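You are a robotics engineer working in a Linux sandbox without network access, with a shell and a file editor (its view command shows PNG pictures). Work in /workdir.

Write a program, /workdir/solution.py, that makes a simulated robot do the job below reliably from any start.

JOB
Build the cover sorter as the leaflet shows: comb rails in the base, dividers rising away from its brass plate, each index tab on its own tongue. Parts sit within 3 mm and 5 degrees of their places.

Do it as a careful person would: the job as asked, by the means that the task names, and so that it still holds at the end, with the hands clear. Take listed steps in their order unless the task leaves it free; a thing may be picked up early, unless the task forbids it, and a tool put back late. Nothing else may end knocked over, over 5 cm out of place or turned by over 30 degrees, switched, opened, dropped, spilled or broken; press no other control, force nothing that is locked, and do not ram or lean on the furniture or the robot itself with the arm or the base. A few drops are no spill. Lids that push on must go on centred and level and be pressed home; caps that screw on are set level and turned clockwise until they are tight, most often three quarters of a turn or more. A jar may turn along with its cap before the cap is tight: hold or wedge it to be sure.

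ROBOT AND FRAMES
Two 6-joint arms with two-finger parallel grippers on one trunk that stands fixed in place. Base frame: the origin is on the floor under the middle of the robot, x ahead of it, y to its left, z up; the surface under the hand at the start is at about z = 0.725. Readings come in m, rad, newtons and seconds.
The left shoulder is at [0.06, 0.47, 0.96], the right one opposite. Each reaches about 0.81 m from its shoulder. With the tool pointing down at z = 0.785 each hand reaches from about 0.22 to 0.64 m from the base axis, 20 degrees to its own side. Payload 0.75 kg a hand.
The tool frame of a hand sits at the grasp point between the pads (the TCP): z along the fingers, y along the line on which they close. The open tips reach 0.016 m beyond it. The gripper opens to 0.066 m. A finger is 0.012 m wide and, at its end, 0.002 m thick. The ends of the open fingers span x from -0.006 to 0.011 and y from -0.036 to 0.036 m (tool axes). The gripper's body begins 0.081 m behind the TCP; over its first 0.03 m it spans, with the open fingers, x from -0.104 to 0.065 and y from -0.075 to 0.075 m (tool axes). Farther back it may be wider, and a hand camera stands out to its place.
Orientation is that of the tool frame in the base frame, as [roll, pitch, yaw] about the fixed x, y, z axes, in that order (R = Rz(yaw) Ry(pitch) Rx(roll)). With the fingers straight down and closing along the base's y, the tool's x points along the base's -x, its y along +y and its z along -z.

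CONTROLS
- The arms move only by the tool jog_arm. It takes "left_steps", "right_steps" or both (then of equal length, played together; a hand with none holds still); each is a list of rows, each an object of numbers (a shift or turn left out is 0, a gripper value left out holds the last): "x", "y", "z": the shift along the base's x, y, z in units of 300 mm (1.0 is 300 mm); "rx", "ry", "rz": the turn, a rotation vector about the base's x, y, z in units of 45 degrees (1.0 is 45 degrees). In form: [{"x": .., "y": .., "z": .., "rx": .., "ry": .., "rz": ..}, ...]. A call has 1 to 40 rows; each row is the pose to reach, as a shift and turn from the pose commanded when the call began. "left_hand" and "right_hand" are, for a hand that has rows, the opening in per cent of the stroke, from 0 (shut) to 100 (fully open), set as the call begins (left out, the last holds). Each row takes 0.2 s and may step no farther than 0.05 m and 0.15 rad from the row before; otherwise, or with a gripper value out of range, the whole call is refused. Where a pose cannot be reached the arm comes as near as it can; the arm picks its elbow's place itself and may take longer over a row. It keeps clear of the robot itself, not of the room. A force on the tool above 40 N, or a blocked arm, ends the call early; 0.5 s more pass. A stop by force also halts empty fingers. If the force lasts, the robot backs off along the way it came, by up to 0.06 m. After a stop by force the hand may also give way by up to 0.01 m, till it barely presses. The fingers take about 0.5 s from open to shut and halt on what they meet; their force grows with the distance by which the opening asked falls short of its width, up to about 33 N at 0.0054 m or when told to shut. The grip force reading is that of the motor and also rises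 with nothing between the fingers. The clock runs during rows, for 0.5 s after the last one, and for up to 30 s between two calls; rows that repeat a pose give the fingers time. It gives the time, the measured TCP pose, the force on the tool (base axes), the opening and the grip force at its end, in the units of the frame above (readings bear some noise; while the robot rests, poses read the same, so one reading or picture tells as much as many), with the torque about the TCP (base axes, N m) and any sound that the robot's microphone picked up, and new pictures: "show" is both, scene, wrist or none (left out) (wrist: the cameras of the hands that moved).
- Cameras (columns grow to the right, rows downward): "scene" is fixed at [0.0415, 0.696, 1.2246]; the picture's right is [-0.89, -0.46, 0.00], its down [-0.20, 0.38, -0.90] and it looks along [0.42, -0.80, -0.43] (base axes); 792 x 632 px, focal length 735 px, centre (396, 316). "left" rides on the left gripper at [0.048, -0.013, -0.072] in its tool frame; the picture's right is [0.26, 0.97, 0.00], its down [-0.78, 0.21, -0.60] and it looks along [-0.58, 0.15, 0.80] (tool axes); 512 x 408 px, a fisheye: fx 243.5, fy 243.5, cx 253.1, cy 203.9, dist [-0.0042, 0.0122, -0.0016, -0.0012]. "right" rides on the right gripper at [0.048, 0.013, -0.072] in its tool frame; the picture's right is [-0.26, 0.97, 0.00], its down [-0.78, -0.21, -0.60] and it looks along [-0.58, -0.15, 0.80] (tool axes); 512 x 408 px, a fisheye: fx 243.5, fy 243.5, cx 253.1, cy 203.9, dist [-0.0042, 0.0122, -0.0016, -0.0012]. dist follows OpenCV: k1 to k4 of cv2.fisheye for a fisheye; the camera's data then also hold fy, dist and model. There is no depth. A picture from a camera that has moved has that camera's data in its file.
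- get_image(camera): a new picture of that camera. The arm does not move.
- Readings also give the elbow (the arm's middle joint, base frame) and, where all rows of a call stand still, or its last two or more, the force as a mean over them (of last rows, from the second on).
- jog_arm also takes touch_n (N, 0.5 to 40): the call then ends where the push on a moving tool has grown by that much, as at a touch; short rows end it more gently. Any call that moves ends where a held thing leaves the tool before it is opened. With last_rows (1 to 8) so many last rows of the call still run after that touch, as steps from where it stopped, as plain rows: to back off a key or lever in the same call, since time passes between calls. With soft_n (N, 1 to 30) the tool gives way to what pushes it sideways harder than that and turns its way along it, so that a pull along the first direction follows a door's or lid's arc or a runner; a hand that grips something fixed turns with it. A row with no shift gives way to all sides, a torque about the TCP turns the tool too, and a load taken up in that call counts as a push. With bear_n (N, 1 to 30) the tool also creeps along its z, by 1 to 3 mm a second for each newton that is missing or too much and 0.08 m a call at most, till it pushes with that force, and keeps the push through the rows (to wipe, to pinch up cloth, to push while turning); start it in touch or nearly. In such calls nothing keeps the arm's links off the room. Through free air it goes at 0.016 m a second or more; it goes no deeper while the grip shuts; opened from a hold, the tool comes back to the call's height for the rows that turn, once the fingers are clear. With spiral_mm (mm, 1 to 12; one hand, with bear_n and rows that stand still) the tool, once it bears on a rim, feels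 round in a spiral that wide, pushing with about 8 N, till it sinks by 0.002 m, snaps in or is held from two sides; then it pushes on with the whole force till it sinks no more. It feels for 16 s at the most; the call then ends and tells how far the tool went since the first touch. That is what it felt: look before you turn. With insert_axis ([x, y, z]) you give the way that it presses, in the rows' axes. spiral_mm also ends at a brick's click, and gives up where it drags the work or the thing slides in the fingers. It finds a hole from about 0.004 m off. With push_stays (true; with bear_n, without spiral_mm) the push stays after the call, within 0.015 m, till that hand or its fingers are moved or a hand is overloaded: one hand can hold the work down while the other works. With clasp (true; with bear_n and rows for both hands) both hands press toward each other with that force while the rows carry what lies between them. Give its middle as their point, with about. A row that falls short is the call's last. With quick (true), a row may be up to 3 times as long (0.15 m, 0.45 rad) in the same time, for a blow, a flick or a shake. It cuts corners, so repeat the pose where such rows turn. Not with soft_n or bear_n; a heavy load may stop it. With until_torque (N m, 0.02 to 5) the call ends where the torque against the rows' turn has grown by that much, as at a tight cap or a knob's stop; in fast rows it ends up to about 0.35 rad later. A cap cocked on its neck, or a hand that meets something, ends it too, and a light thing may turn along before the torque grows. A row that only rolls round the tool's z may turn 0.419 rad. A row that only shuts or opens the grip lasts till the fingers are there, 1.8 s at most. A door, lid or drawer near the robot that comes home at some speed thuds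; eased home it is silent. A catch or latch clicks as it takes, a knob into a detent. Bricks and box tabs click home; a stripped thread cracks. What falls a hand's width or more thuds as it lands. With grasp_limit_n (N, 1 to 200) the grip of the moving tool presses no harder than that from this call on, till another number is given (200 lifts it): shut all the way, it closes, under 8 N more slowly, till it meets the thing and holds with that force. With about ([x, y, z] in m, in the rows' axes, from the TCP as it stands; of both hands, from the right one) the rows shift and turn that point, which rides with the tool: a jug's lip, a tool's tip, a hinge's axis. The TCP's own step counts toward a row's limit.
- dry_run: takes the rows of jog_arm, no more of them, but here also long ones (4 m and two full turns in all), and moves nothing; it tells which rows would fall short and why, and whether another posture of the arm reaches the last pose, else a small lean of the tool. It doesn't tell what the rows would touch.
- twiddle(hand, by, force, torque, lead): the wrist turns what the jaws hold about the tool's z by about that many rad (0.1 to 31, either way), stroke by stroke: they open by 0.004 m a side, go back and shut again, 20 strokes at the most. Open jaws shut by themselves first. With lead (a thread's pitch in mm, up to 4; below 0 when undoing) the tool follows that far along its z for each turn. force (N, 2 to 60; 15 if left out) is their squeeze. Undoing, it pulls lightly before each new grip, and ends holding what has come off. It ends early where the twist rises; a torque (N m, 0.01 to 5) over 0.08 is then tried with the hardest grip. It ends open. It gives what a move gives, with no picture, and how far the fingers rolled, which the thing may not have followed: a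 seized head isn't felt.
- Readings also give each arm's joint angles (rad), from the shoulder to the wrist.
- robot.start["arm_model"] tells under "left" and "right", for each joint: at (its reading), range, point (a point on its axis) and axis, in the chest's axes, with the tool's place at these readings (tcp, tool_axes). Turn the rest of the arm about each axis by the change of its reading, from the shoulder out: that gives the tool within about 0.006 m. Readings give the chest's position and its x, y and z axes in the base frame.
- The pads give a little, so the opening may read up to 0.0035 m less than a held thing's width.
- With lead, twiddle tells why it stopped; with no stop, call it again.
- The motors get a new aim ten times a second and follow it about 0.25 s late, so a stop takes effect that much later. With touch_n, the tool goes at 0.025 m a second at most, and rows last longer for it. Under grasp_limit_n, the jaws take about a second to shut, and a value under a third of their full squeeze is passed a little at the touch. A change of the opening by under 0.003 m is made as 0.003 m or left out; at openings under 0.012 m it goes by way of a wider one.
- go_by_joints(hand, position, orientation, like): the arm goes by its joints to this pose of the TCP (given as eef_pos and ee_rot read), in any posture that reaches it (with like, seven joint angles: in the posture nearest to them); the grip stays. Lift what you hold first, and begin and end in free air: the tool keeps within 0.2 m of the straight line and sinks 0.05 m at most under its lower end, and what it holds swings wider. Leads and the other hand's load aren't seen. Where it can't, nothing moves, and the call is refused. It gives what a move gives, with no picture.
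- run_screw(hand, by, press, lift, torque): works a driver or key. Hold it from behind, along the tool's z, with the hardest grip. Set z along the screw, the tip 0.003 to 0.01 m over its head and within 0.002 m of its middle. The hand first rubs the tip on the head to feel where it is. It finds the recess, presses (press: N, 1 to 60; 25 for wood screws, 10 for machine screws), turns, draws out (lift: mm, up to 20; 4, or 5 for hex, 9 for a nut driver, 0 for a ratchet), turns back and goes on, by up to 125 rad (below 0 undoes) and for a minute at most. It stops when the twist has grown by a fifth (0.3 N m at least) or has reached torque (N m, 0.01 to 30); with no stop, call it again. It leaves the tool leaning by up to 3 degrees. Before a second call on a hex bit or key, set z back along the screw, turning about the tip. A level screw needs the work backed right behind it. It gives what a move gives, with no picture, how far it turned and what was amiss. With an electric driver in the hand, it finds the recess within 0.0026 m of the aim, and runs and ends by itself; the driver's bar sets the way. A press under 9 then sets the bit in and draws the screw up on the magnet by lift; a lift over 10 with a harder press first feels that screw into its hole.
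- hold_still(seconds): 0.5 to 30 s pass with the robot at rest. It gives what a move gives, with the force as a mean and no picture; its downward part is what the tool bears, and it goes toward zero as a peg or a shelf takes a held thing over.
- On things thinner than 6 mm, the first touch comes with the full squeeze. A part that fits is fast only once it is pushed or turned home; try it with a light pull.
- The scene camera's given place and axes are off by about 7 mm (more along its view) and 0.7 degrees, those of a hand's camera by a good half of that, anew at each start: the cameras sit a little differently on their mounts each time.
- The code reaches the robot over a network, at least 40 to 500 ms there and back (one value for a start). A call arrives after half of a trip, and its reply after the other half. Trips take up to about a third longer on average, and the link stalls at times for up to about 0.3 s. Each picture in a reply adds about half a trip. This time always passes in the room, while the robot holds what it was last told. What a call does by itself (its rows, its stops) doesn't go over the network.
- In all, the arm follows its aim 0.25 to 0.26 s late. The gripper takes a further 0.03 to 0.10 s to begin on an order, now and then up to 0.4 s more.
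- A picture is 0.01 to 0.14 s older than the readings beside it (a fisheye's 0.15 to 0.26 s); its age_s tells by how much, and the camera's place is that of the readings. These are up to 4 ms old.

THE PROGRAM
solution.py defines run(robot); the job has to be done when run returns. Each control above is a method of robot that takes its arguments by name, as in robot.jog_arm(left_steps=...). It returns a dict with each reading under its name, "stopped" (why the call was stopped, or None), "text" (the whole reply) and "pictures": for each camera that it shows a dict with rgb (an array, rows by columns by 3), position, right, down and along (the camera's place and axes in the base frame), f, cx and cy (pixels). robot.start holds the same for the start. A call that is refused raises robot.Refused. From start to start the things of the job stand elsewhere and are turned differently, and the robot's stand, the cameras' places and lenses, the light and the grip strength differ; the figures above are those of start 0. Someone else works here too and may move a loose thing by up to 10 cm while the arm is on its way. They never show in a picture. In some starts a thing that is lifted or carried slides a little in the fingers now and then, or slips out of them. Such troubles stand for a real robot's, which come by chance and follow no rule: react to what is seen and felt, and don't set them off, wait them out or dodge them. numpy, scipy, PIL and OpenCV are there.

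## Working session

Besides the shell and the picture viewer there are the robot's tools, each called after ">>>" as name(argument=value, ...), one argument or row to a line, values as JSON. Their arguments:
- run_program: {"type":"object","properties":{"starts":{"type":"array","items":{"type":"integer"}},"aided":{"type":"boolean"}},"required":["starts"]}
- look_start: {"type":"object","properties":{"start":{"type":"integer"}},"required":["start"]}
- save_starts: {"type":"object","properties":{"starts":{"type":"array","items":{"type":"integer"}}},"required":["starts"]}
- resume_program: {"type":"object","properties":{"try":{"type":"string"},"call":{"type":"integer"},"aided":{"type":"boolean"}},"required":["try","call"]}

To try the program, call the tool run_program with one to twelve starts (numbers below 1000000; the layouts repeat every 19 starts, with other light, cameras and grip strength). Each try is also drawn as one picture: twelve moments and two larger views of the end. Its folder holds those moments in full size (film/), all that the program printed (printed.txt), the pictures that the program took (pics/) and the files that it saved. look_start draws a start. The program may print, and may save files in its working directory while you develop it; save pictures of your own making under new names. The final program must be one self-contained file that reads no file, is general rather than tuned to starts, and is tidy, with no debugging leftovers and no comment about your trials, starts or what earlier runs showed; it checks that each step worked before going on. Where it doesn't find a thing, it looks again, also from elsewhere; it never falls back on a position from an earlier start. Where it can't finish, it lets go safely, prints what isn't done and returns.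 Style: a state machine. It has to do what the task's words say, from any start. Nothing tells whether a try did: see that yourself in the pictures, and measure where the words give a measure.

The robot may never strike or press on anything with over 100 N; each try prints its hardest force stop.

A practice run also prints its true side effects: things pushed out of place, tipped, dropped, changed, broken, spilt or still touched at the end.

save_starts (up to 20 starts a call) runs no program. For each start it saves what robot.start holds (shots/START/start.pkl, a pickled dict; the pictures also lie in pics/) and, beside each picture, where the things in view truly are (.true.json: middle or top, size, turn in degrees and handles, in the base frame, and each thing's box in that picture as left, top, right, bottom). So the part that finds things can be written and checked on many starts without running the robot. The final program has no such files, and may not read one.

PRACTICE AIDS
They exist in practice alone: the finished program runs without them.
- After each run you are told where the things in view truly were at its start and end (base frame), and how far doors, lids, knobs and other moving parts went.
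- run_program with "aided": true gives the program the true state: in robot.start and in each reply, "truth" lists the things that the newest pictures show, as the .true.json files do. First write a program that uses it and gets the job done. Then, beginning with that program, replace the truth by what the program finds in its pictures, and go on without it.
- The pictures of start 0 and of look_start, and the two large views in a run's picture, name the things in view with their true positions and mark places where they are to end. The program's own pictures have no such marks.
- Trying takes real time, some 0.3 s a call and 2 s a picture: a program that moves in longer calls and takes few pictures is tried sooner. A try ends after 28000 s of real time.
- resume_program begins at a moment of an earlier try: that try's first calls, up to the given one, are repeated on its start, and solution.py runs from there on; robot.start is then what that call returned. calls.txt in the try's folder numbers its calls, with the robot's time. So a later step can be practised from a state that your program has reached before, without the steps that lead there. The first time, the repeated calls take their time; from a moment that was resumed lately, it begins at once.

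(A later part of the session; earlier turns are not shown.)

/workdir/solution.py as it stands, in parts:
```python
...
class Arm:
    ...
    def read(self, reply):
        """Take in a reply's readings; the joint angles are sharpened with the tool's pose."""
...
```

```bash
cd /workdir; cat src/a_geometry.py src/b_pictures.py
```

```text
from collections import Counter
from contextlib import contextmanager
from copy import copy
from enum import Enum, auto
from functools import partial
from itertools import product

import cv2
import numpy as np
from scipy.spatial import cKDTree
from scipy.spatial.transform import Rotation

# --------------------------------------------------------------------------------------
# The kit (metres). A part's frame stands at the middle of its foot, x along it, z up.
# The base's x points to the right and its y away from the brass plate.
# --------------------------------------------------------------------------------------
TABLE_Z = 0.725
BASE_SIZE = (0.210, 0.220, 0.020)
GROOVE_X, GROOVE_WIDTH, GROOVE_LENGTH, GROOVE_DEPTH = 0.088, 0.007, 0.197, 0.008
RAIL_SIZE = (0.196, 0.006, 0.048)
SLOT_PITCH, SLOT_WIDTH, SLOT_DEPTH = 0.028, 0.006, 0.020
TEETH_X = (np.arange(6) - 2.5) * SLOT_PITCH
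DIVIDER_LENGTH, DIVIDER_THICKNESS, NOTCH_WIDTH = 0.204, 0.005, 0.007
DIVIDER_HEIGHTS = tuple(0.056 + 0.011 * k for k in range(7))
TONGUE_X = (None, -0.070, -0.042, -0.014, 0.014, 0.042, 0.070)
TONGUE_WIDTH, TONGUE_HEIGHT = 0.016, 0.010
TAB_SIZE, TAB_RADIUS = (0.032, 0.012, 0.026), 0.0008
TAB_COLOURS = (None, "red", "orange", "yellow", "green", "blue", "purple")
RACK_FLOOR = 0.010
RAIL_RACK_SIZE, RAIL_RACK_PITCH = (0.150, 0.084, 0.022), 0.044
DIVIDER_RACK_SIZE, DIVIDER_RACK_PITCH = (0.130, 0.268, 0.024), 0.038
RACK_ORDER = (1, 0, 4, 2, 6, 3, 5)

EX, EY, EZ = np.eye(3)


# --------------------------------------------------------------------------------------
# Poses
# --------------------------------------------------------------------------------------
def rotation(vector):
    """The rotation matrix of a rotation vector."""
    return cv2.Rodrigues(np.asarray(vector, float))[0]


def rotation_vector(matrix):
    return Rotation.from_matrix(matrix[:3, :3]).as_rotvec()


def pose(position=(0, 0, 0), turn=None):
    """A 4 x 4 pose from a position and a rotation matrix."""
    matrix = np.eye(4)
    matrix[:3, 3] = position
    if turn is not None:
        matrix[:3, :3] = turn
    return matrix


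def upright(x, y, z, yaw=0.0):
    return pose((x, y, z), rotation(EZ * yaw))


def nudge(change):
    """The pose of a small shift and rotation vector."""
    return pose(change[:3], rotation(change[3:]))


def inverse(matrix):
    return pose(-matrix[:3, :3].T @ matrix[:3, 3], matrix[:3, :3].T)


def transform(matrix, points):
    return np.asarray(points, float) @ matrix[:3, :3].T + matrix[:3, 3]


def transform_by_each(matrices, points):
    return points @ np.swapaxes(matrices[:, :3, :3], 1, 2) + matrices[:, None, :3, 3]


def yaw_of(matrix):
    return np.arctan2(matrix[1, 0], matrix[0, 0])


def wrap(angle, period=2 * np.pi):
    return (angle + period / 2) % period - period / 2


def turn_between(a, b):
    return np.arccos(np.clip((np.trace(a[:3, :3].T @ b[:3, :3]) - 1) / 2, -1, 1))


def between(start, end, longest_shift, longest_turn, fewest=1):
    """Evenly spaced poses on the straight way from one pose to another, without the first."""
    shift, turn = end[:3, 3] - start[:3, 3], rotation_vector(end[:3, :3] @ start[:3, :3].T)
    count = max(fewest, 1 + int(max(np.linalg.norm(shift) / longest_shift, np.linalg.norm(turn) / longest_turn)))
    return [pose(start[:3, 3] + shift * part, rotation(turn * part) @ start[:3, :3])
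            for part in np.arange(1, count + 1) / count]


def in_own_axes(matrix, spreads):
    """The spreads of shifts and turns, given in a frame's parent's axes, roughly in its own."""
    return np.sqrt(np.square(np.reshape(spreads, (2, 3))) @ matrix[:3, :3] ** 2).ravel()


def frame_twists(matrix):
    """Columns: the world twists of shifts along and turns about a frame's own axes."""
    axes = matrix[:3, :3]
    return np.block([[axes, np.cross(matrix[:3, 3], axes.T).T], [np.zeros((3, 3)), axes]])


# --------------------------------------------------------------------------------------
# Shapes: points on the edges, to match with pictures, and boxes, to know what hides what
# --------------------------------------------------------------------------------------
class Shape:
    """Its edges are rounded with a radius."""

    def __init__(self, radius=0.0):
        self.radius, self.rows, self.boxes = radius, [], []

    def add_edge(self, start, end, normal_a, normal_b):
        """Points 1 mm apart; 'stride' is the spacing at which a point is still used."""
        start, end = np.array(start, float), np.array(end, float)
        length = np.linalg.norm(end - start)
        count, number = max(1, int(length / 0.001) - 1), len(self.rows)
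        for index in range(count):
            away = abs(index - count // 2)
            stride = 0.001 * (away & -away) if away else length
            point = start + (end - start) * (index + 1) / (count + 1)
            self.rows.append(np.r_[point, (end - start) / length, normal_a, normal_b, stride, number])

    def add_solid(self, low, high):
        self.boxes.append((low, high))

    def add_block(self, size):
        low, high = np.multiply(size, (-0.5, -0.5, 0)), np.multiply(size, (0.5, 0.5, 1))
        self.add_solid(low, high)
        self.add_outline([(low[0], 0), (high[0], 0), (high[0], high[2]), (low[0], high[2])], size[1])

    def add_outline(self, corners, thickness):
        """The edges of a plate whose outline runs anticlockwise in x and z."""
        corners = np.array([(x, 0, z) for x, z in corners])
        sides = np.roll(corners, -1, axis=0) - corners
        normals = np.cross(EY, sides / np.linalg.norm(sides, axis=1, keepdims=True))
        half = EY * thickness / 2
        for k, (corner, side, normal) in enumerate(zip(corners, sides, normals)):
            self.add_edge(corner + half, corner + side + half, normal, EY)
            self.add_edge(corner - half, corner + side - half, normal, -EY)
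            if normals[k - 1] @ side < 0:
                self.add_edge(corner - half, corner + half, normals[k - 1], normal)

    def finish(self):
        rows = np.array(self.rows).reshape(-1, 14)
        self.points, self.directions, self.normals_a, self.normals_b = np.split(rows[:, :12], 4, axis=1)
        self.strides, self.edges = rows[:, 12:].T
        self.boxes = np.array(self.boxes, float).reshape(-1, 2, 3)
        corners = np.r_[self.points, self.boxes.reshape(-1, 3)]
        self.bounds = np.array([corners.min(axis=0), corners.max(axis=0)])
        return self

    def seen_from(self, eye):
        """Which points face an eye, and where on their rounded edges they seem to lie."""
        first, second = self.normals_a, self.normals_b
        a, b = (((eye - self.points) * normals).sum(axis=1, keepdims=True) for normals in (first, second))
        outward = np.where(a * b < 0, np.abs(b) * first + np.abs(a) * second, first + second)
        inward = first + second - outward / np.linalg.norm(outward, axis=1, keepdims=True)
        return np.maximum(a, b)[:, 0] > 0, self.points - self.radius * inward

    def face_points(self):
        """Points spread over the faces of the bounding box, and the faces' normals."""
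        grid = np.array(list(product((-1, -0.55, 0, 0.55, 1), repeat=3)))
        grid = grid[(np.abs(grid) == 1).sum(axis=1) == 1]
        return self.bounds.mean(axis=0) + grid * np.ptp(self.bounds, axis=0) / 2, np.trunc(grid)

    def corners(self):
        return np.array(list(product(*self.bounds.T)))

    def depth(self, eye, rays, limit=np.inf):
        """After how many of their lengths some rays from an eye meet the boxes (all in the shape's frame)."""
        rays, depth = np.where(np.abs(rays) < 1e-9, 1e-9, rays)[:, None], np.zeros(len(rays))
        for boxes in (self.bounds[None], self.boxes):
            met = depth < limit
            near, far = (boxes[:, 0] + 2e-4 - eye) / rays[met], (boxes[:, 1] - 2e-4 - eye) / rays[met]
            enter, leave = np.minimum(near, far).max(axis=2), np.maximum(near, far).min(axis=2)
            depth[met] = np.where((enter < leave) & (leave > 0), enter, np.inf).min(axis=1)
        return depth

    def hides(self, eye, points):
        return self.depth(eye, points - eye, 1) < 1

    def distance(self, points, within):
        """How far outside the boxes the points lie, as far as that is less than 'within'."""
        distance = np.full(points.shape[:-1], within)
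        near = ((points > self.bounds[0] - within) & (points < self.bounds[1] + within)).all(axis=-1)
        outside = np.abs(points[near][:, None] - self.boxes.mean(axis=1)) - np.ptp(self.boxes, axis=1) / 2
        apart = np.linalg.norm(np.maximum(outside, 0), axis=2) + np.minimum(outside.max(axis=2), 0)
        distance[near] = np.minimum(within, apart.min(axis=1))
        return distance


def block_shape(size, radius=0.0):
    shape = Shape(radius)
    shape.add_block(size)
    return shape.finish()


def base_shape():
    shape = Shape()
    shape.add_block(BASE_SIZE)
    across, along = EX * GROOVE_WIDTH / 2, EY * GROOVE_LENGTH / 2
    for x in (-GROOVE_X, GROOVE_X):
        middle = np.array([x, 0, BASE_SIZE[2]])
        for sign in (-1, 1):
            shape.add_edge(middle + sign * across - along, middle + sign * across + along, EZ, -sign * EX)
            shape.add_edge(middle + sign * along - across, middle + sign * along + across, EZ, -sign * EY)
    return shape.finish()


def rail_shape():
    shape = Shape()
    end, half, top = RAIL_SIZE[0] / 2, RAIL_SIZE[1] / 2, RAIL_SIZE[2]
    floor = top - SLOT_DEPTH
    corners, tooth_end = [(-end, 0), (end, 0), (end, top)], end
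    for k in range(3, -4, -1):
        right, left = k * SLOT_PITCH + SLOT_WIDTH / 2, k * SLOT_PITCH - SLOT_WIDTH / 2
        corners += [(right, top), (right, floor), (left, floor), (left, top)]
        shape.add_solid((right, -half, 0), (tooth_end, half, top))
        tooth_end = left
    shape.add_solid((-end, -half, 0), (tooth_end, half, top))
    shape.add_solid((-end, -half, 0), (end, half, floor))
    shape.add_outline(corners + [(-end, top)], RAIL_SIZE[1])
    return shape.finish()


def divider_shape(rank):
    shape = Shape()
    end, half, top = DIVIDER_LENGTH / 2, DIVIDER_THICKNESS / 2, DIVIDER_HEIGHTS[rank]
    inner, outer = GROOVE_X - NOTCH_WIDTH / 2, GROOVE_X + NOTCH_WIDTH / 2
    corners = [(-end, 0), (-outer, 0), (-outer, SLOT_DEPTH), (-inner, SLOT_DEPTH), (-inner, 0),
               (inner, 0), (inner, SLOT_DEPTH), (outer, SLOT_DEPTH), (outer, 0), (end, 0), (end, top)]
    for left, right, foot in ((-end, end, SLOT_DEPTH), (-end, -outer, 0), (-inner, inner, 0), (outer, end, 0)):
        shape.add_solid((left, -half, foot), (right, half, top))
    if TONGUE_X[rank] is not None:
        left, right = TONGUE_X[rank] - TONGUE_WIDTH / 2, TONGUE_X[rank] + TONGUE_WIDTH / 2
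        tip = top + TONGUE_HEIGHT
        corners += [(right, top), (right, tip), (left, tip), (left, top)]
        shape.add_solid((left, -half, SLOT_DEPTH), (right, half, tip))
    shape.add_outline(corners + [(-end, top)], DIVIDER_THICKNESS)
    return shape.finish()


# --------------------------------------------------------------------------------------
# Pictures
# --------------------------------------------------------------------------------------
# Each colour runs from a deep to a pale tint: log(red / green) and log(blue / green), less the table's.
# Where a picture glares, it runs on through a bleached tint to white.
TINTS = {
    "red": ((1.25, 0.00), (0.70, 0.05), (0.40, 0.10)), "orange": ((0.72, -0.85), (0.52, -0.38), (0.18, -0.22)),
    "yellow": ((0.33, -1.20), (0.18, -0.38), (0.14, -0.22)), "green": ((-0.48, -0.33), (-0.22, -0.17), (-0.10, -0.05)),
    "blue": ((-0.32, 0.58), (-0.10, 0.40), (0.00, 0.27)), "purple": ((0.53, 0.68), (0.28, 0.38), (0.22, 0.28)),
    "table": ((-0.02, 0.00), (0.03, 0.01), (0.08, 0.07)), "walnut": ((0.52, -0.14), (0.24, 0.12), (0.20, 0.12)),
    "cherry": ((0.68, -0.32), (0.45, -0.06), (0.20, -0.03)), "plywood": ((0.38, -0.28), (0.16, 0.04), (0.14, 0.06)),
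}
GLARE = 240


def square(size):
    return np.ones((size, size), np.uint8)


def opened(mask, size):
    return cv2.morphologyEx(mask.astype(np.uint8), cv2.MORPH_OPEN, square(size))


def closed(mask, size):
    return cv2.morphologyEx(mask.astype(np.uint8), cv2.MORPH_CLOSE, square(size))


class Picture:
    """One picture with its lens and the maps that the matching works on."""

    DIRECTIONS = 8

    def __init__(self, data):
        self.rgb = np.ascontiguousarray(data["rgb"])
        self.focal = np.array([data["f"], data.get("fy", data["f"])])
        self.centre = np.array([data["cx"], data["cy"]])
        self.distortion = np.array(data["dist"]) if "dist" in data else None
        axes = np.array([data["right"], data["down"], data["along"]]).T
        self.given_pose = pose(data["position"], Rotation.from_matrix(axes).as_matrix())
        self.height, self.width = self.rgb.shape[:2]
        self.smooth = cv2.GaussianBlur(self.rgb.astype(np.float32), (0, 0), 0.6)
        red, green, blue = cv2.split(self.smooth)
        self.features = cv2.merge([(red + green + blue) / 3, 1.6 * (red - green), 0.8 * (green - blue)])
        self.usable = np.zeros((self.height, self.width), np.uint8)
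        self.usable[3:-3, 3:-3] = 1
        if self.distortion is not None:
            rows, columns = np.ogrid[:self.height, :self.width]
            self.usable[np.hypot(columns - self.centre[0], rows - self.centre[1]) > 1.03 * self.focal[0]] = 0
        self.spread = 1.5 if self.distortion is None else 0.9
        self.eye = self.given_pose
        self._distances = self._tints = self._white = None

    def cover(self, pieces, margin):
        """What lies within a margin (pixels) of some convex pieces, given in the camera's frame."""
        covered = np.zeros_like(self.usable)
        for corners in pieces:
            if self.distortion is None:
                corners = np.maximum(corners, (-np.inf, -np.inf, 0.03))
            hull = cv2.convexHull(self.project(corners).astype(np.float32))
            cv2.fillConvexPoly(covered, np.rint(hull).astype(np.int32), 1)
        return cv2.dilate(covered, square(2 * margin + 1))

    def blot(self, pieces, in_front=()):
        self.leave_out(self.cover(pieces, 4) > self.cover(in_front, 3))

    def leave_out(self, covered):
        self.usable, self._distances = self.usable * (covered == 0), None

    def tints(self):
        if self._tints is None:
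            logs = np.log(self.smooth + 8)
            tints = logs[..., ::2] - logs[..., 1:2]
            greenish = tints[(self.usable > 0) & (tints.max(axis=2) < -0.02) & (self.smooth[..., 1] < GLARE)]
            self._white = -np.median(greenish, axis=0) if len(greenish) > 3000 else np.full(2, 0.14, np.float32)
            self._tints = tints + self._white
        return self._tints

    def likeness(self, colour, pixels):
        """How well (0 to 1) the pixels fit a colour; sheer white fits any colour a little."""
        def fit(tints, start, end):
            off, span = tints - start, end - start
            miss = off - np.clip(off @ span / (span @ span), 0, 1)[..., None] * span
            return np.exp(-(miss ** 2).sum(axis=-1) / (2 * 0.08 ** 2))

        tints, glares = self.lookup(self.tints(), pixels), self.lookup(self.smooth, pixels).max(axis=-1) > GLARE
        run = np.array([*TINTS[colour], self._white], np.float32)
        likeness, glaring = fit(tints, *run[:2]), tints[glares]
        likeness[glares] = np.max([fit(glaring, *run[k:k + 2]) for k in range(3)], axis=0) * np.minimum(
            1, 0.2 + np.linalg.norm(glaring - self._white, axis=1) / (0.4 * np.linalg.norm(run[0] - self._white)))
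        return likeness

    def view(self, points, hiders=()):
        """The pixels of points in the room, and which of them can be seen."""
        pixels = self.project(transform(inverse(self.eye), points))
        seen = self.lookup(self.usable, pixels) > 0
        for hider in hiders:
            into = inverse(hider.pose())
            seen[seen] = ~hider.shape.hides(transform(into, self.eye[:3, 3]), transform(into, points[seen]))
        return pixels, seen

    def _bend(self, angle):
        return np.polyval(np.r_[self.distortion[::-1], 1], angle * angle)

    def project(self, points):
        """Pixels of points given in the camera's frame."""
        if self.distortion is None:
            scale = 1 / np.maximum(points[..., 2], 1e-4)
        else:
            radius = np.hypot(points[..., 0], points[..., 1]) + 1e-12
            angle = np.minimum(np.arctan2(radius, points[..., 2]), 1.6)
            scale = angle * self._bend(angle) / radius
        return self.centre + self.focal * points[..., :2] * scale[..., None]

    def rays(self, pixels):
        """Directions, in the camera's frame, in which pixels look."""
        flat = (np.asarray(pixels, float) - self.centre) / self.focal
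        radius = np.linalg.norm(flat, axis=-1, keepdims=True) + 1e-12
        angle = np.arctan(radius)
        if self.distortion is not None:
            for _ in range(6):
                angle = radius / self._bend(angle)
        return np.concatenate([flat / radius * np.sin(angle), np.cos(angle)], axis=-1)

    def lookup(self, image, pixels):
        """The nearest pixel's value; the picture's border stands for what lies outside."""
        columns = np.clip(np.rint(pixels[..., 0]).astype(int), 0, self.width - 1)
        rows = np.clip(np.rint(pixels[..., 1]).astype(int), 0, self.height - 1)
        return image[rows, columns]

    @staticmethod
    def sample(image, pixels):
        pixels = pixels.astype(np.float32)
        return cv2.remap(image, pixels[..., 0], pixels[..., 1], cv2.INTER_LINEAR, borderMode=cv2.BORDER_REPLICATE)

    def edge_distances(self):
        """For each direction of an edge's normal, the distance to the nearest such edge."""
        if self._distances is None:
            gx = cv2.Sobel(self.features, cv2.CV_32F, 1, 0, scale=1 / 8)
            gy = cv2.Sobel(self.features, cv2.CV_32F, 0, 1, scale=1 / 8)
            xx, xy, yy = (cv2.GaussianBlur((a * b).sum(axis=2), (0, 0), 0.7) for a, b in ((gx, gx), (gx, gy), (gy, gy)))
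            angle = 0.5 * np.arctan2(2 * xy, xx - yy)
            normal = np.dstack([np.cos(angle), np.sin(angle)])
            slope = np.linalg.norm(gx * normal[..., :1] + gy * normal[..., 1:], axis=2)
            grid = np.dstack(np.meshgrid(np.arange(self.width), np.arange(self.height)))
            crest = (slope >= self.sample(slope, grid + normal)) & (slope >= self.sample(slope, grid - normal))
            crest &= (slope > 0.035 * (self.features[..., 0] + 40)) & (self.usable > 0)
            step = np.pi / self.DIRECTIONS
            self._distances = np.array([
                cv2.distanceTransform((~(crest & (np.abs(wrap(angle - k * step, np.pi)) < step))).astype(np.uint8),
                                      cv2.DIST_L2, 3) for k in range(self.DIRECTIONS)], np.float16)
        return self._distances

    def edge_distance(self, pixels, normals):
        """How far each pixel is from an edge with such a normal."""
        turn = np.arctan2(normals[..., 1], normals[..., 0])
        direction = np.rint(turn * self.DIRECTIONS / np.pi).astype(int) % self.DIRECTIONS
        columns = np.clip(np.rint(pixels[..., 0]).astype(int), 0, self.width - 1)
        rows = np.clip(np.rint(pixels[..., 1]).astype(int), 0, self.height - 1)
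        return self.edge_distances()[direction, rows, columns].astype(np.float32)

    def edge_fit(self, pixels, tangents, blur):
        """How well (0 to 1) each pixel lies on an edge that runs this way."""
        return np.exp(-0.5 * (self.edge_distance(pixels, tangents[..., ::-1] * (-1, 1)) / blur) ** 2)

    def find_edges(self, pixels, normals, reach):
        """Along each normal, the offset of the likeliest edge and how clear it is (0 to 1)."""
        offsets = np.arange(-reach - 1, reach + 1.01, 0.5)
        line = pixels[:, None] + offsets[None, :, None] * normals[:, None]
        aside = normals[:, None, ::-1] * (-1, 1)
        profile = sum(self.sample(self.features, line + k * aside) for k in (-1, 0, 1)) / 3
        slope = np.linalg.norm(profile[:, 2:] - profile[:, :-2], axis=2)
        before, middle, after = slope[:, :-2], slope[:, 1:-1], slope[:, 2:]
        contrast = middle / (profile[:, 2:-2, 0] + 40)
        offsets = offsets[2:-2]
        score = ((middle >= before) & (middle > after)) * np.minimum(contrast, 0.15) * np.exp(-(offsets / reach) ** 2)
        best = (np.arange(len(pixels)), score.argmax(axis=1))
        curvature = np.minimum(before[best] - 2 * middle[best] + after[best], -1e-6)
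        offset = offsets[best[1]] + np.clip(0.25 * (before[best] - after[best]) / curvature, -0.3, 0.3)
        return offset, (score[best] > 0) * np.clip((contrast[best] - 0.02) / 0.05, 0, 1)
```

```bash
cd /workdir; cat src/j_scout.py src/f_finding.py
```

```text
# --------------------------------------------------------------------------------------
# Scouting: pictures from above, and the kit found in them
# --------------------------------------------------------------------------------------
# Where each hand looks from: x, y, z, and the heading and lean of the tool in degrees.
LOOKOUTS = {
    "left": ((0.34, 0.06, 1.04, 180, -8), (0.27, 0.12, 1.02, 180, 5), (0.42, 0.16, 1.03, 180, -20),
             (0.48, 0.32, 1.03, 180, -20), (0.38, 0.36, 1.03, 180, -5)),
    "right": ((0.36, -0.10, 1.06, 180, -8), (0.38, -0.26, 1.08, 180, -8), (0.42, -0.26, 1.08, 90, 0)),
}
GOOD_FIT, FAIR_FIT = 0.62, 0.5
BRASS_HALF_WIDTH = 0.035
TAB_MARKS = ((TAB_SIZE[1] / 2, 0.019, EY), (-TAB_SIZE[1] / 2, 0.019, -EY), (0, 0, -EZ))


class Scout:
    def __init__(self, station, kit):
        self.station, self.world, self.kit = station, station.world, kit
        self.shots = []
        self.rounds = 0
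        self.least_fit = GOOD_FIT

    def _keep(self, shot):
        """What the hand holds will have moved on by the time the picture is searched."""
        held = self.station.held_by(shot.hand)
        shot.picture.blot([transform(inverse(shot.camera.pose()), body.corners()) for body in held])
        self.shots.append(shot)

    def survey(self):
        """Take new pictures of the table, each round from somewhat other places."""
        self.shots = []
        for hand in self.station.hands:
            self.station.make_way_for(hand)
            for *place, heading, lean in LOOKOUTS[hand.name]:
                x, y, turn = self.world.random.uniform(-1, 1, 3) * min(self.rounds, 1)
                tool = tool_pose(place + 0.03 * np.array((x, y, 0)), np.radians(heading + 25 * turn), np.radians(lean))
                if hand.arm.leeway(hand.arm.solve(tool)) > 0:
                    self.station.travel(hand, tool, opening=None if self.station.held_by(hand) else FULL_OPENING)
                    self._keep(self.station.shoot(hand))
        self.rounds += 1

    def look_closer(self, point, direction, distance=0.22):
        """Add a near shot of a point, from about this direction."""
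        station = self.station
        free_hands = [hand for hand in station.hands if not station.held_by(hand)]
        hand, tool = station.planner.viewpoint(free_hands, point, direction, distance)
        if hand is not None:
            station.make_way_for(hand)
            station.travel(hand, tool, opening=FULL_OPENING)
            self._keep(station.look(hand))

    def _best_shots(self, body, count):
        """The shots that show the most of a body's edges."""
        def shown(shot):
            picture = shot.placed()
            pixels, seen = picture.view(transform(body.pose(), body.shape.points[::8]))
            return seen.sum() / np.linalg.norm(body.pose()[:3, 3] - picture.eye[:3, 3])

        return sorted(self.shots, key=shown, reverse=True)[:count]

    def review(self, bodies):
        """What has been found tells more exactly from where each picture was taken."""
        for shot in self._best_shots(bodies[0], len(self.shots)):
            self.station.study([shot], [body for body in self.station.nearby(shot) if body.root() in bodies])

    def _fit(self, body, shots, doubt=None):
        """The share of the edges of a body, and of what rides on it, that these shots bear out."""
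        shares, counts = np.array([self.station.study([shot], [], {body: doubt}, 0.4)[body] for shot in shots]).T
        return shares @ counts / max(counts.sum(), 1)

    def _still_there(self, body):
        return body.present and self._settle(body, [partial(self._fit, body, self._best_shots(body, 3), NUDGED)])

    def _settle(self, body, trials):
        """Keep the best of some trials, each of which sets a body down and returns how well it fits."""
        before, was_present, best = self.world.snapshot(), body.present, (self.least_fit, None)
        body.present = True
        for trial in trials:
            best = max(best, (trial(), self.world.snapshot()), key=lambda outcome: outcome[0])
            self.world.restore(before)
        self.world.restore(best[1] or before)
        body.present = was_present or best[1] is not None
        return best[1] is not None

    def _try_at(self, body, place, spreads):
        self.world.put(body, place, None, spreads)
        return self._fit(body, self._best_shots(body, 3))

    def _try_base_in(self, shot, place):
        """The place is trusted as the camera saw it, wherever that camera truly was."""
        base = self.kit.base
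        with self.station.back_at(shot):
            self.world.put(base, inverse(shot.picture.eye) @ place, shot.camera, (0.012, 0.012, 0.04, 0.1, 0.1, 0.06))
            self.world.attach(base, None)
        self.world.impose(base, None, upright(*base.pose()[:2, 3], TABLE_Z, yaw_of(base.pose())), on_table(1, 1))
        return self._fit(base, [shot] + [other for other in self._best_shots(base, 3) if other is not shot][:2])

    def find_base(self):
        """A base that was known before is taken to have turned by less than a quarter turn."""
        base, found = self.kit.base, []
        if not self._still_there(base):
            template, yaws = self.kit.template(base), yaw_of(base.pose()) + np.arange(-np.pi / 2, np.pi / 2, 0.05)
            for shot in self.shots:
                found += [(score, shot, place) for score, place in Overview([shot.placed()]).match(template, yaws, 2)]
            found.sort(key=lambda match: -match[0])
            if not self._settle(base, [partial(self._try_base_in, shot, place) for _, shot, place in found[:5]]):
                return False
        self.review([base])
        return True

    def _brass(self, side):
        """The evidence that the middle of the base's front or back is yellower than its flanks."""
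        along = np.linspace(-0.09, 0.09, 61)
        middle, flanks = np.abs(along) < BRASS_HALF_WIDTH - 0.006, np.abs(along) > BRASS_HALF_WIDTH + 0.007
        face = np.array([(x, side * (BASE_SIZE[1] / 2 + 0.001), z) for z in (0.006, 0.012) for x in along])
        evidence = 0.0
        for shot in self.shots:
            picture = shot.placed()
            pixels, seen = picture.view(transform(self.kit.base.pose(), face), self.world.solids())
            on_plate, beside = seen & np.tile(middle, 2), seen & np.tile(flanks, 2)
            if on_plate.sum() > 10 and beside.sum() > 10:
                run, rise = pixels[31] - pixels[29], pixels[91] - pixels[30]
                expected = min(0.26, 0.07 + 0.1 * abs(np.linalg.det((run, rise))) / np.linalg.norm(run))
                yellow = picture.lookup(picture.tints(), pixels) @ (-0.55, -1)
                contrast = np.median(yellow[on_plate]) - np.median(yellow[beside])
                evidence += (contrast - expected / 2) * expected / 0.055 ** 2
        return evidence

    def find_front(self):
        """Turn the base's frame so that the brass plate is at its front; look closer till that is plain."""
        base, looks = self.kit.base, Counter()
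        while True:
            evidence = {side: self._brass(side) for side in (-1, 1)}
            if abs(evidence[-1] - evidence[1]) > 10 or sum(looks.values()) == 4:
                break
            side = min(evidence, key=lambda side: (looks[side], side * base.pose()[0, 1]))
            looks[side] += 1
            self.look_closer(transform(base.pose(), (0, side * (BASE_SIZE[1] / 2 + 0.002), BASE_SIZE[2] / 2)),
                             base.pose()[:3, :3] @ (0, side, 0.9))
        if evidence[1] > evidence[-1]:
            self.world.turn_frame(base, EITHER_WAY[1])
        return abs(evidence[-1] - evidence[1]) > 4

    def _overview(self, sought):
        known = [body for body in self.world.solids() if not body.rides_on(sought)]
        return Overview([shot.placed() for shot in self.shots], known)

    def find_rack(self, rack):
        if self._still_there(rack):
            return True
        matches = self._overview(rack).match(self.kit.template(rack), np.arange(0, 2 * np.pi, 0.05), 8)
        return self._settle(rack, [partial(self._try_at, rack, place, on_table(0.005, 0.04)) for _, place in matches])

    def _colour_of(self, body):
        """The colour that a block's faces clearly show, if any."""
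        points, normals = body.shape.face_points()
        votes = Counter()
        for shot in self._best_shots(body, 3):
            picture, placed = shot.placed(), transform(body.pose(), points)
            pixels, seen = picture.view(placed, self.world.solids())
            to_eye = transform(inverse(body.pose()), picture.eye[:3, 3]) - points
            weights = seen * np.maximum(0, (to_eye * normals).sum(axis=1)) / np.linalg.norm(to_eye, axis=1) ** 3
            votes.update({colour: weights @ picture.likeness(colour, pixels) for colour in ("table", *TAB_COLOURS[1:])})
        (colour, most), (_, second) = votes.most_common(2)
        return colour if most > 1.15 * second else None

    def _try_part_at(self, part, place, spreads):
        fit = self._try_at(part.body, place, spreads)
        return fit if not part.is_tab or self._colour_of(part.body) == part.colour else 0.0

    def _tab_matches(self, tab):
        """Places that look like a tab; one that was lost may also be lying, and is likelier near where it was."""
        overview, lost = self._overview(tab.body), tab.lost_at is not None
        matches = [(score - lost * 0.3 * np.linalg.norm((place - tab.body.pose())[:2, 3]), place)
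                   for toppled in {False, lost}
                   for score, place in overview.match(tab_template(tab.colour, toppled), np.arange(0, np.pi, 0.15), 6)]
        matches.sort(key=lambda match: -match[0])
        return [place for score, place in matches if score > matches[0][0] - 0.2]

    def find_tab(self, tab):
        if self._still_there(tab.body):
            return True
        self.world.attach(tab.body, None)
        trials = [partial(self._try_part_at, tab, place, on_table(0.003, 0.15)) for place in self._tab_matches(tab)]
        found = self._settle(tab.body, trials)
        if tab.body.present:
            tab.place = Place(None, tab.body.pose())
        return found

    def _fallen(self, part, near, count=6000):
        """Guesses at how a part lies: a tab anyhow, where its colour is; a plate the more astray the more it fell."""
        random, shape = self.world.random, part.body.shape
        if part.is_tab:
            points = random.choice([place[:3, 3] for place in [near] + self._tab_matches(part)], count)
            shifts = 0.012 * random.standard_normal((count, 3))
            yaws, rolls = random.uniform(0, np.pi, count), random.choice((0, np.pi / 2), count)
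            levels = random.choice(LEVELS[:2], count)
            return tumbled(shape, shape.bounds.mean(axis=0), points, shifts, yaws, rolls, levels)
        astray = max(1.0, (near[2, 3] - TABLE_Z - 0.03) / 0.04)
        shifts = astray * random.standard_t(3, (count, 3)) * (0.005, 0.018, 0)
        yaws = yaw_of(near) + 0.05 * astray * random.standard_t(2, count)
        rolls = np.clip(random.uniform(-2, 2, count) * astray, -np.pi / 2, np.pi / 2)
        return tumbled(shape, np.zeros(3), near[:3, 3], shifts, yaws, rolls, random.choice(LEVELS[::2], count))

    def _search_near(self, part, near):
        """Look closely from all round; the seats thereabouts and the likeliest ways to lie compete."""
        body, known, first = part.body, self.world.solids(), len(self.shots)
        point = np.r_[near[:2, 3], TABLE_Z + body.shape.bounds[1, 2] / 2]
        for angle in self.world.random.uniform(0, np.pi) + np.arange(3) * 2 * np.pi / 3:
            self.look_closer(point, np.array((np.cos(angle), np.sin(angle), 1.2)), 0.2 + 0.3 * part.span)
        remainders = [Remainder(shot.placed(), known, part.colour) for shot in self.shots[first:] or self.shots]
        turns = (0.03, 0.03, 0.03) if part.is_tab else (0.03, 0.015, 0.015)
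        loose, seated = (0.002, 0.002, 0.002, *turns), (0.001 + 0.04 * part.span, 0.001, 0.001, *np.divide(turns, 2))
        places = likeliest_poses(body.shape, self._fallen(part, near), remainders, known, self.world.random)
        trials = [partial(self._try_part_at, part, place, loose) for place in places]
        trials += [partial(self._try_part_at, part, seat.pose() @ turn, seated)
                   for seat, turn in product([part.home] + self.kit.free_seats(part), EITHER_WAY)
                   if np.linalg.norm(seat.pose()[:2, 3] - point[:2]) < 0.07]
        return self._settle(body, trials)

    def _marks(self, body, place):
        """How uneven a tab looks where, at this pose, it would have its lettering and its socket."""
        total = 0.0
        for shot, (y, z, normal) in product(self._best_shots(body, 3), TAB_MARKS):
            picture, line = shot.placed(), transform(place, [(x, y, z) for x in np.linspace(-0.012, 0.012, 25)])
            pixels, seen = picture.view(line, self.world.solids())
            to_eye = picture.eye[:3, 3] - line[12]
            facing = place[:3, :3] @ normal @ to_eye / np.linalg.norm(to_eye)
            unevenness = np.log(picture.lookup(picture.features[..., 0], pixels) + 20).std()
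            total += seen.all() * max(0.0, facing - 0.2) * (min(unevenness, 0.15) - 0.04)
        return total

    def find_lost(self, part):
        """Search where a part was last known to be, and for a tab also where there is its colour.

        Glare washes edges out, so each search in vain makes the next one a little less strict.
        """
        hints = [] if part.lost_at is None else [part.lost_at]
        if part.is_tab:
            matches = self._tab_matches(part)
            hints = matches[:1] + hints + matches[1:2]
        found = any(self._search_near(part, near) for near in hints)
        self.least_fit = GOOD_FIT if found else max(FAIR_FIT, self.least_fit - 0.02)
        if not found:
            return False
        if part.is_tab:
            flipped = part.body.pose() @ pose(EZ * TAB_SIZE[2], rotation(EX * np.pi))
            place = max(part.body.pose(), flipped, key=partial(self._marks, part.body))
            self.world.put(part.body, place, None, np.repeat((0.001, 0.03), 3))
        self.kit.regain(part)
        return True


# --------------------------------------------------------------------------------------
# Finding things: templates are slid and turned over a grid that covers the table
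# --------------------------------------------------------------------------------------
CELL = 0.003
GRID = np.dstack(np.meshgrid(np.arange(0.12, 0.84, CELL), np.arange(-0.57, 0.63, CELL), indexing="ij"))


def grid_at(height):
    return np.dstack([GRID, np.full(GRID.shape[:2], TABLE_Z + height)])


def grid_lookup(values, points):
    cells = np.rint((points[..., :2] - GRID[0, 0]) / CELL).astype(int)
    return values[np.clip(cells[..., 0], 0, len(GRID) - 1), np.clip(cells[..., 1], 0, GRID.shape[1] - 1)]


class Template:
    """Points on the top edges of a thing that stands on the table, and groups of points of known colour."""

    def __init__(self, placed_shapes, spacing, probes, blur):
        edges = []
        for shape, local in placed_shapes:
            on_top = (shape.normals_a[:, 2] > 0.9) & (shape.strides >= spacing)
            on_top &= shape.points[:, 2] > shape.bounds[1, 2] - 0.011
            edges.append(np.c_[transform(local, shape.points[on_top]), shape.directions[on_top] @ local[:3, :3].T])
        edges = np.concatenate(edges)
        self.edges = [(edge[:3], np.arctan2(edge[4], edge[3])) for edge in edges]
        self.probes, self.blur = probes, blur
        self.room = 0.8 * placed_shapes[0][0].bounds[1, :2].min()


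class Overview:
    """Some pictures, laid over the grid at any height; where known things stand, nothing else is sought."""

    UNSEEN = 0.3

    def __init__(self, pictures, known=()):
        self.pictures, self.known = pictures, known
        self.room = np.min([np.ones(GRID.shape[:2])] + [
            body.shape.distance(transform(inverse(body.pose()), grid_at(0.015)), 0.1) for body in known], axis=0)
        self.maps = {}

    def _blend(self, height, fits):
        """The mean over the pictures, the sharper ones counting more, of some measures of the cells' pixels."""
        points, total, weight = grid_at(height), 0.01 * self.UNSEEN, np.full(GRID.shape[:2], 0.01)
        for picture in self.pictures:
            pixels, seen = picture.view(points, self.known)
            along_x, along_y = np.gradient(pixels, axis=(0, 1))
            sharpness = np.abs(along_x[..., 0] * along_y[..., 1] - along_x[..., 1] * along_y[..., 0])
            seen &= sharpness > 0.8
            values = fits(picture, pixels[seen], along_x[seen], along_y[seen])
            layers = np.zeros((len(values), *seen.shape), np.float32)
            layers[:, seen] = values * sharpness[seen]
            total, weight = total + layers, weight + seen * sharpness
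        return (total / weight).astype(np.float32)

    def colour_map(self, height, colour):
        key = (round(height, 3), colour)
        if key not in self.maps:
            self.maps[key] = self._blend(key[0], lambda picture, pixels, *_: [picture.likeness(colour, pixels)])[0]
        return self.maps[key]

    def edge_map(self, height, angle, blur):
        """How well each cell fits an edge that runs at about this angle."""
        def fits(picture, pixels, along_x, along_y):
            tangents = [np.cos(turn) * along_x + np.sin(turn) * along_y for turn in np.arange(8) * np.pi / 8]
            return [picture.edge_fit(pixels, tangent, blur) for tangent in tangents]

        key = (round(height, 3), blur)
        if key not in self.maps:
            self.maps[key] = self._blend(key[0], fits)
        return self.maps[key][int(np.rint(angle * 8 / np.pi)) % 8]

    def match(self, template, yaws, count):
        """The best few places of a template, each with its score from 0 to 1."""
        rows, columns = GRID.shape[:2]
        scores = np.zeros((len(yaws), rows, columns), np.float32)
        for score, yaw in zip(scores, yaws):
            turn = rotation(EZ * yaw)
            edges = [(point, self.edge_map(point[2], angle + yaw, template.blur)) for point, angle in template.edges]
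            colours = [[(point, self.colour_map(point[2], colour)) for point in points]
                       for colour, points in template.probes.items()]
            score += self.room > template.room
            for group in [edges] + colours:
                total = np.zeros_like(score)
                for point, values in group:
                    i, j = np.rint((turn @ point)[:2] / CELL).astype(int)
                    total[max(0, -i):rows - max(0, i), max(0, -j):columns - max(0, j)] += \
                        values[max(0, i):rows - max(0, -i), max(0, j):columns - max(0, -j)]
                score *= total / len(group)
        found = []
        for _ in range(count):
            k, i, j = np.unravel_index(scores.argmax(), scores.shape)
            found.append((scores[k, i, j] ** (1 / (1 + len(template.probes))), upright(*GRID[i, j], TABLE_Z, yaws[k])))
            scores[np.abs(wrap(yaws - yaws[k])) < 0.5, max(0, i - 4):i + 5, max(0, j - 4):j + 5] = 0
        return found


def piece_template(placed_shapes, colour):
    """A board, with the plates of a colour that stand in it."""
    (board, _), *plates = placed_shapes
    tops = [transform(local, (x, 0, shape.boxes[0, 1, 2])) for shape, local in plates for x in TEETH_X]
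    bare = [(x, y, 1) * board.bounds[1] for x in (-0.7, 0, 0.7) for y in (-0.8, 0, 0.8)]
    return Template(placed_shapes, 0.016, {colour: tops or bare}, 3.0)


def tab_template(colour, toppled):
    length, width, height = np.take(TAB_SIZE, (0, 2, 1) if toppled else (0, 1, 2))
    top = [(x, 0, height) for x in (-0.012, -0.006, 0, 0.006, 0.012)]
    around = [(0.03 * np.cos(angle), 0.022 * np.sin(angle), 0) for angle in np.arange(8) * np.pi / 4]
    return Template([(block_shape((length, width, height)), np.eye(4))], 0.004, {colour: top, "table": around}, 1.5)


class Tabletop:
    """What pictures tell of the table apart from the kit: its front edge, free room and clutter.

    Clutter is taken to be the taller the broader it is. White is sunlit table, unless it adjoins broad clutter.
    """

    def __init__(self, pictures, solids):
        points = grid_at(0.0)
        seen, green, white, plain = np.zeros((4, *GRID.shape[:2]))
        for picture in pictures:
            pixels, in_view = picture.view(points, solids)
            in_view &= np.linalg.norm(points - picture.eye[:3, 3], axis=2) < 0.62
            colours = picture.lookup(picture.smooth, pixels)
            bleached = (colours.min(axis=2) > GLARE - 35) & (colours[..., 1] < colours[..., ::2].max(axis=2) + 4)
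            seen += in_view
            green += in_view & ~bleached & (picture.likeness("table", pixels) > 0.3)
            white += in_view & bleached
            plain += in_view & (picture.lookup(picture.edge_distances().min(axis=0), pixels) > 2.5)
        green, bare, plain, seen = green > 0.4 * seen, green + white > 0.4 * seen, plain > 0.4 * seen, seen > 0
        self.edge = GRID[np.argmax(green.sum(axis=1) > 0.3 * green.sum(axis=1).max()), 0, 0]
        under_kit = np.any([body.shape.distance(transform(inverse(body.pose()), points), 0.02) < 0.02
                            for body in solids], axis=0)
        on_table = GRID[..., 0] > self.edge + 0.01
        clutter, rough, other = (opened(seen & on_table & ~under_kit & ~kind, 4) for kind in (bare, plain, green))
        broad = opened(closed(clutter, 15), 12)
        clutter |= other & cv2.dilate(broad, square(41))
        inside = CELL * cv2.distanceTransform(closed(clutter, 9), cv2.DIST_L2, 3)
        heights = cv2.dilate(np.where(inside > 0, np.minimum(0.02 + 2 * inside, 0.28), 0), square(5))
        behind_tall_things = np.maximum.accumulate(heights * (heights > 0.14), axis=0)
        self.heights = TABLE_Z + np.maximum(heights, behind_tall_things)
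        free = on_table & (seen | under_kit) & (clutter | rough == 0)
        self.room = CELL * cv2.distanceTransform(free.astype(np.uint8), cv2.DIST_L2, 3)


# --------------------------------------------------------------------------------------
# Finding a part that has fallen: many poses are tried on what the known things leave unexplained
# --------------------------------------------------------------------------------------
LEVELS = TABLE_Z + np.array((0, BASE_SIZE[2], RAIL_RACK_SIZE[2], DIVIDER_RACK_SIZE[2]))


class Remainder:
    """A picture without the edges of the known things, with how far off those things are."""

    def __init__(self, picture, known, colour):
        self.picture, self.usable = copy(picture), picture.usable
        pixels = np.dstack(np.meshgrid(np.arange(picture.width), np.arange(picture.height)))
        rays, explained = picture.rays(pixels.reshape(-1, 2)), np.zeros_like(picture.usable)
        self.colour, self.depth = picture.likeness(colour, pixels), np.full(explained.shape, np.inf)
        for body in known:
            eye = inverse(body.pose()) @ picture.eye
            depth = body.shape.depth(eye[:3, 3], rays @ eye[:3, :3].T)
            self.depth = np.minimum(self.depth, depth.reshape(explained.shape))
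            on_edges, seen = picture.view(transform(body.pose(), body.shape.points), known)
            explained[tuple(np.rint(on_edges[seen]).astype(int).T[::-1])] = 1
        self.picture.leave_out(cv2.dilate(explained, square(3)))

    def _view(self, seen_from, points, *normals):
        """For each pose, the pixels of a shape's points, and how squarely their faces are seen."""
        placed = transform_by_each(seen_from, points)
        pixels, distances = self.picture.project(placed), np.linalg.norm(placed, axis=2)
        turns = np.swapaxes(seen_from[:, :3, :3], 1, 2)
        facing = np.max([-(placed * (normal @ turns)).sum(axis=2) for normal in normals], axis=0)
        in_front = distances < self.picture.lookup(self.depth, pixels) + 0.004
        return pixels, in_front * self.picture.lookup(self.usable, pixels) * np.maximum(facing, 0) / distances

    def support(self, shape, poses, blur):
        """How much of a shape's edges and colour the picture bears out at each pose, less what it does not."""
        seen_from, some = inverse(self.picture.eye) @ poses, shape.strides >= np.ptp(shape.points[:, 0]) / 14
        pixels, seen = self._view(seen_from, shape.points[some], shape.normals_a[some], shape.normals_b[some])
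        further = transform_by_each(seen_from, shape.points[some] + 0.001 * shape.directions[some])
        fit = self.picture.edge_fit(pixels, self.picture.project(further) - pixels, blur)
        edges = ((fit - 0.4) * (seen > 0) * self.picture.lookup(self.picture.usable, pixels)).mean(axis=1)
        points, normals = shape.face_points()
        areas = np.abs(normals) @ (1 / np.ptp(shape.bounds, axis=0))
        pixels, seen = self._view(seen_from, points, normals)
        return edges + 0.5 * ((self.picture.lookup(self.colour, pixels) - 0.4) * seen) @ areas / areas.sum()


def tumbled(shape, pivot, point, shifts, yaws, rolls, levels):
    """Poses of a shape that is rolled about its length and turned, with a pivot near a point, and rests on a level."""
    poses = np.tile(np.eye(4), (len(yaws), 1, 1))
    poses[:, :3, :3] = axis_rotation(2, yaws) @ axis_rotation(0, rolls)
    poses[:, :3, 3] = point + (axis_rotation(2, yaws) @ shifts[..., None])[..., 0] - poses[:, :3, :3] @ pivot
    poses[:, 2, 3] += levels - transform_by_each(poses, shape.corners())[..., 2].min(axis=1)
    return poses


def resting_pose(shape, place):
    """The pose at which a shape rests squarely on a level, if it is very near one."""
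    rolls, levels = np.transpose(list(product(np.arange(4) * np.pi / 2, LEVELS)))
    middle, yaws = shape.bounds.mean(axis=0), np.full(len(rolls), yaw_of(place))
    poses = tumbled(shape, middle, transform(place, middle), np.zeros(3), yaws, rolls, levels)
    offs = np.abs(transform_by_each(poses, shape.corners()) - transform(place, shape.corners())).max(axis=(1, 2))
    return poses[offs.argmin()] if offs.min() < 0.005 else None


def likeliest_poses(shape, poses, remainders, known, random):
    """From many guesses, the few poses that fit best, clear of the table and the known things."""
    middle, sizes = shape.bounds.mean(axis=0), np.ptp(shape.bounds, axis=0)
    levers = np.r_[np.ones(3), np.sqrt(sizes @ sizes - sizes ** 2) / 2]
    outline = shape.points[shape.strides >= sizes[0] / 14]
    for blur in 7 * 0.8 ** np.arange(10):
        scores = np.mean([remainder.support(shape, poses, blur) for remainder in remainders], axis=0)
        placed = transform_by_each(poses, outline)
        gaps = np.min([placed[..., 2] - TABLE_Z] + [body.shape.distance(transform(inverse(body.pose()), placed), 0.002)
                                                    for body in known], axis=0)
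        poses = poses[np.argsort(-scores + 0.5 * (gaps < -0.001).mean(axis=1))]
        reach, best = transform_by_each(poses[:600], shape.corners()), []
        for k in range(len(reach)):
            if len(best) < 80 and (np.abs(reach[best] - reach[k]).max(axis=(1, 2)) > 0.0012 * blur).all():
                best.append(k)
        poses = poses[best]
        steps = random.standard_normal((len(poses) * 20, 6)) * 0.0006 * blur / levers
        nudges = np.array([nudge(step) for step in steps])
        poses = np.r_[poses, np.repeat(poses, 20, axis=0) @ pose(middle) @ nudges @ pose(-middle)]
    return poses[:3]
```

```bash
cd /workdir; python - <<'E'
p='src/a_geometry.py'; s=open(p).read()
head='''"""Builds the cover sorter: comb rails into the base, dividers into the rails, index tabs onto their tongues.

The kit is found in the cameras' pictures, and one filter keeps track of where the parts and the hands truly are.
The job itself is the state machine Builder at the end of this file.
"""
'''
if not s.startswith('"""'): open(p,'w').write(head+s)
E
./build.sh final; wc -l solution.py; grep -n "truth\|open(\|pickle\|print(\|import " solution.py; awk 'length>120' solution.py | wc -l; python -m pyflakes solution.py 2>&1 | head; cp solution.py /tmp/solution_028.py; md5sum solution.py
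```

```text
2761 solution.py
6:from collections import Counter
7:from contextlib import contextmanager
8:from copy import copy
9:from enum import Enum, auto
10:from functools import partial
11:from itertools import product
13:import cv2
14:import numpy as np
15:from scipy.spatial import cKDTree
16:from scipy.spatial.transform import Rotation
2509:                print(f"{state.name.lower()}: {trouble}")
2514:            print(f"not done: the {part.body.name} is not in its place")
0
python3.13: No module named pyflakes
98b03a4e092840bba9aa4a9ca3c66225  solution.py
```

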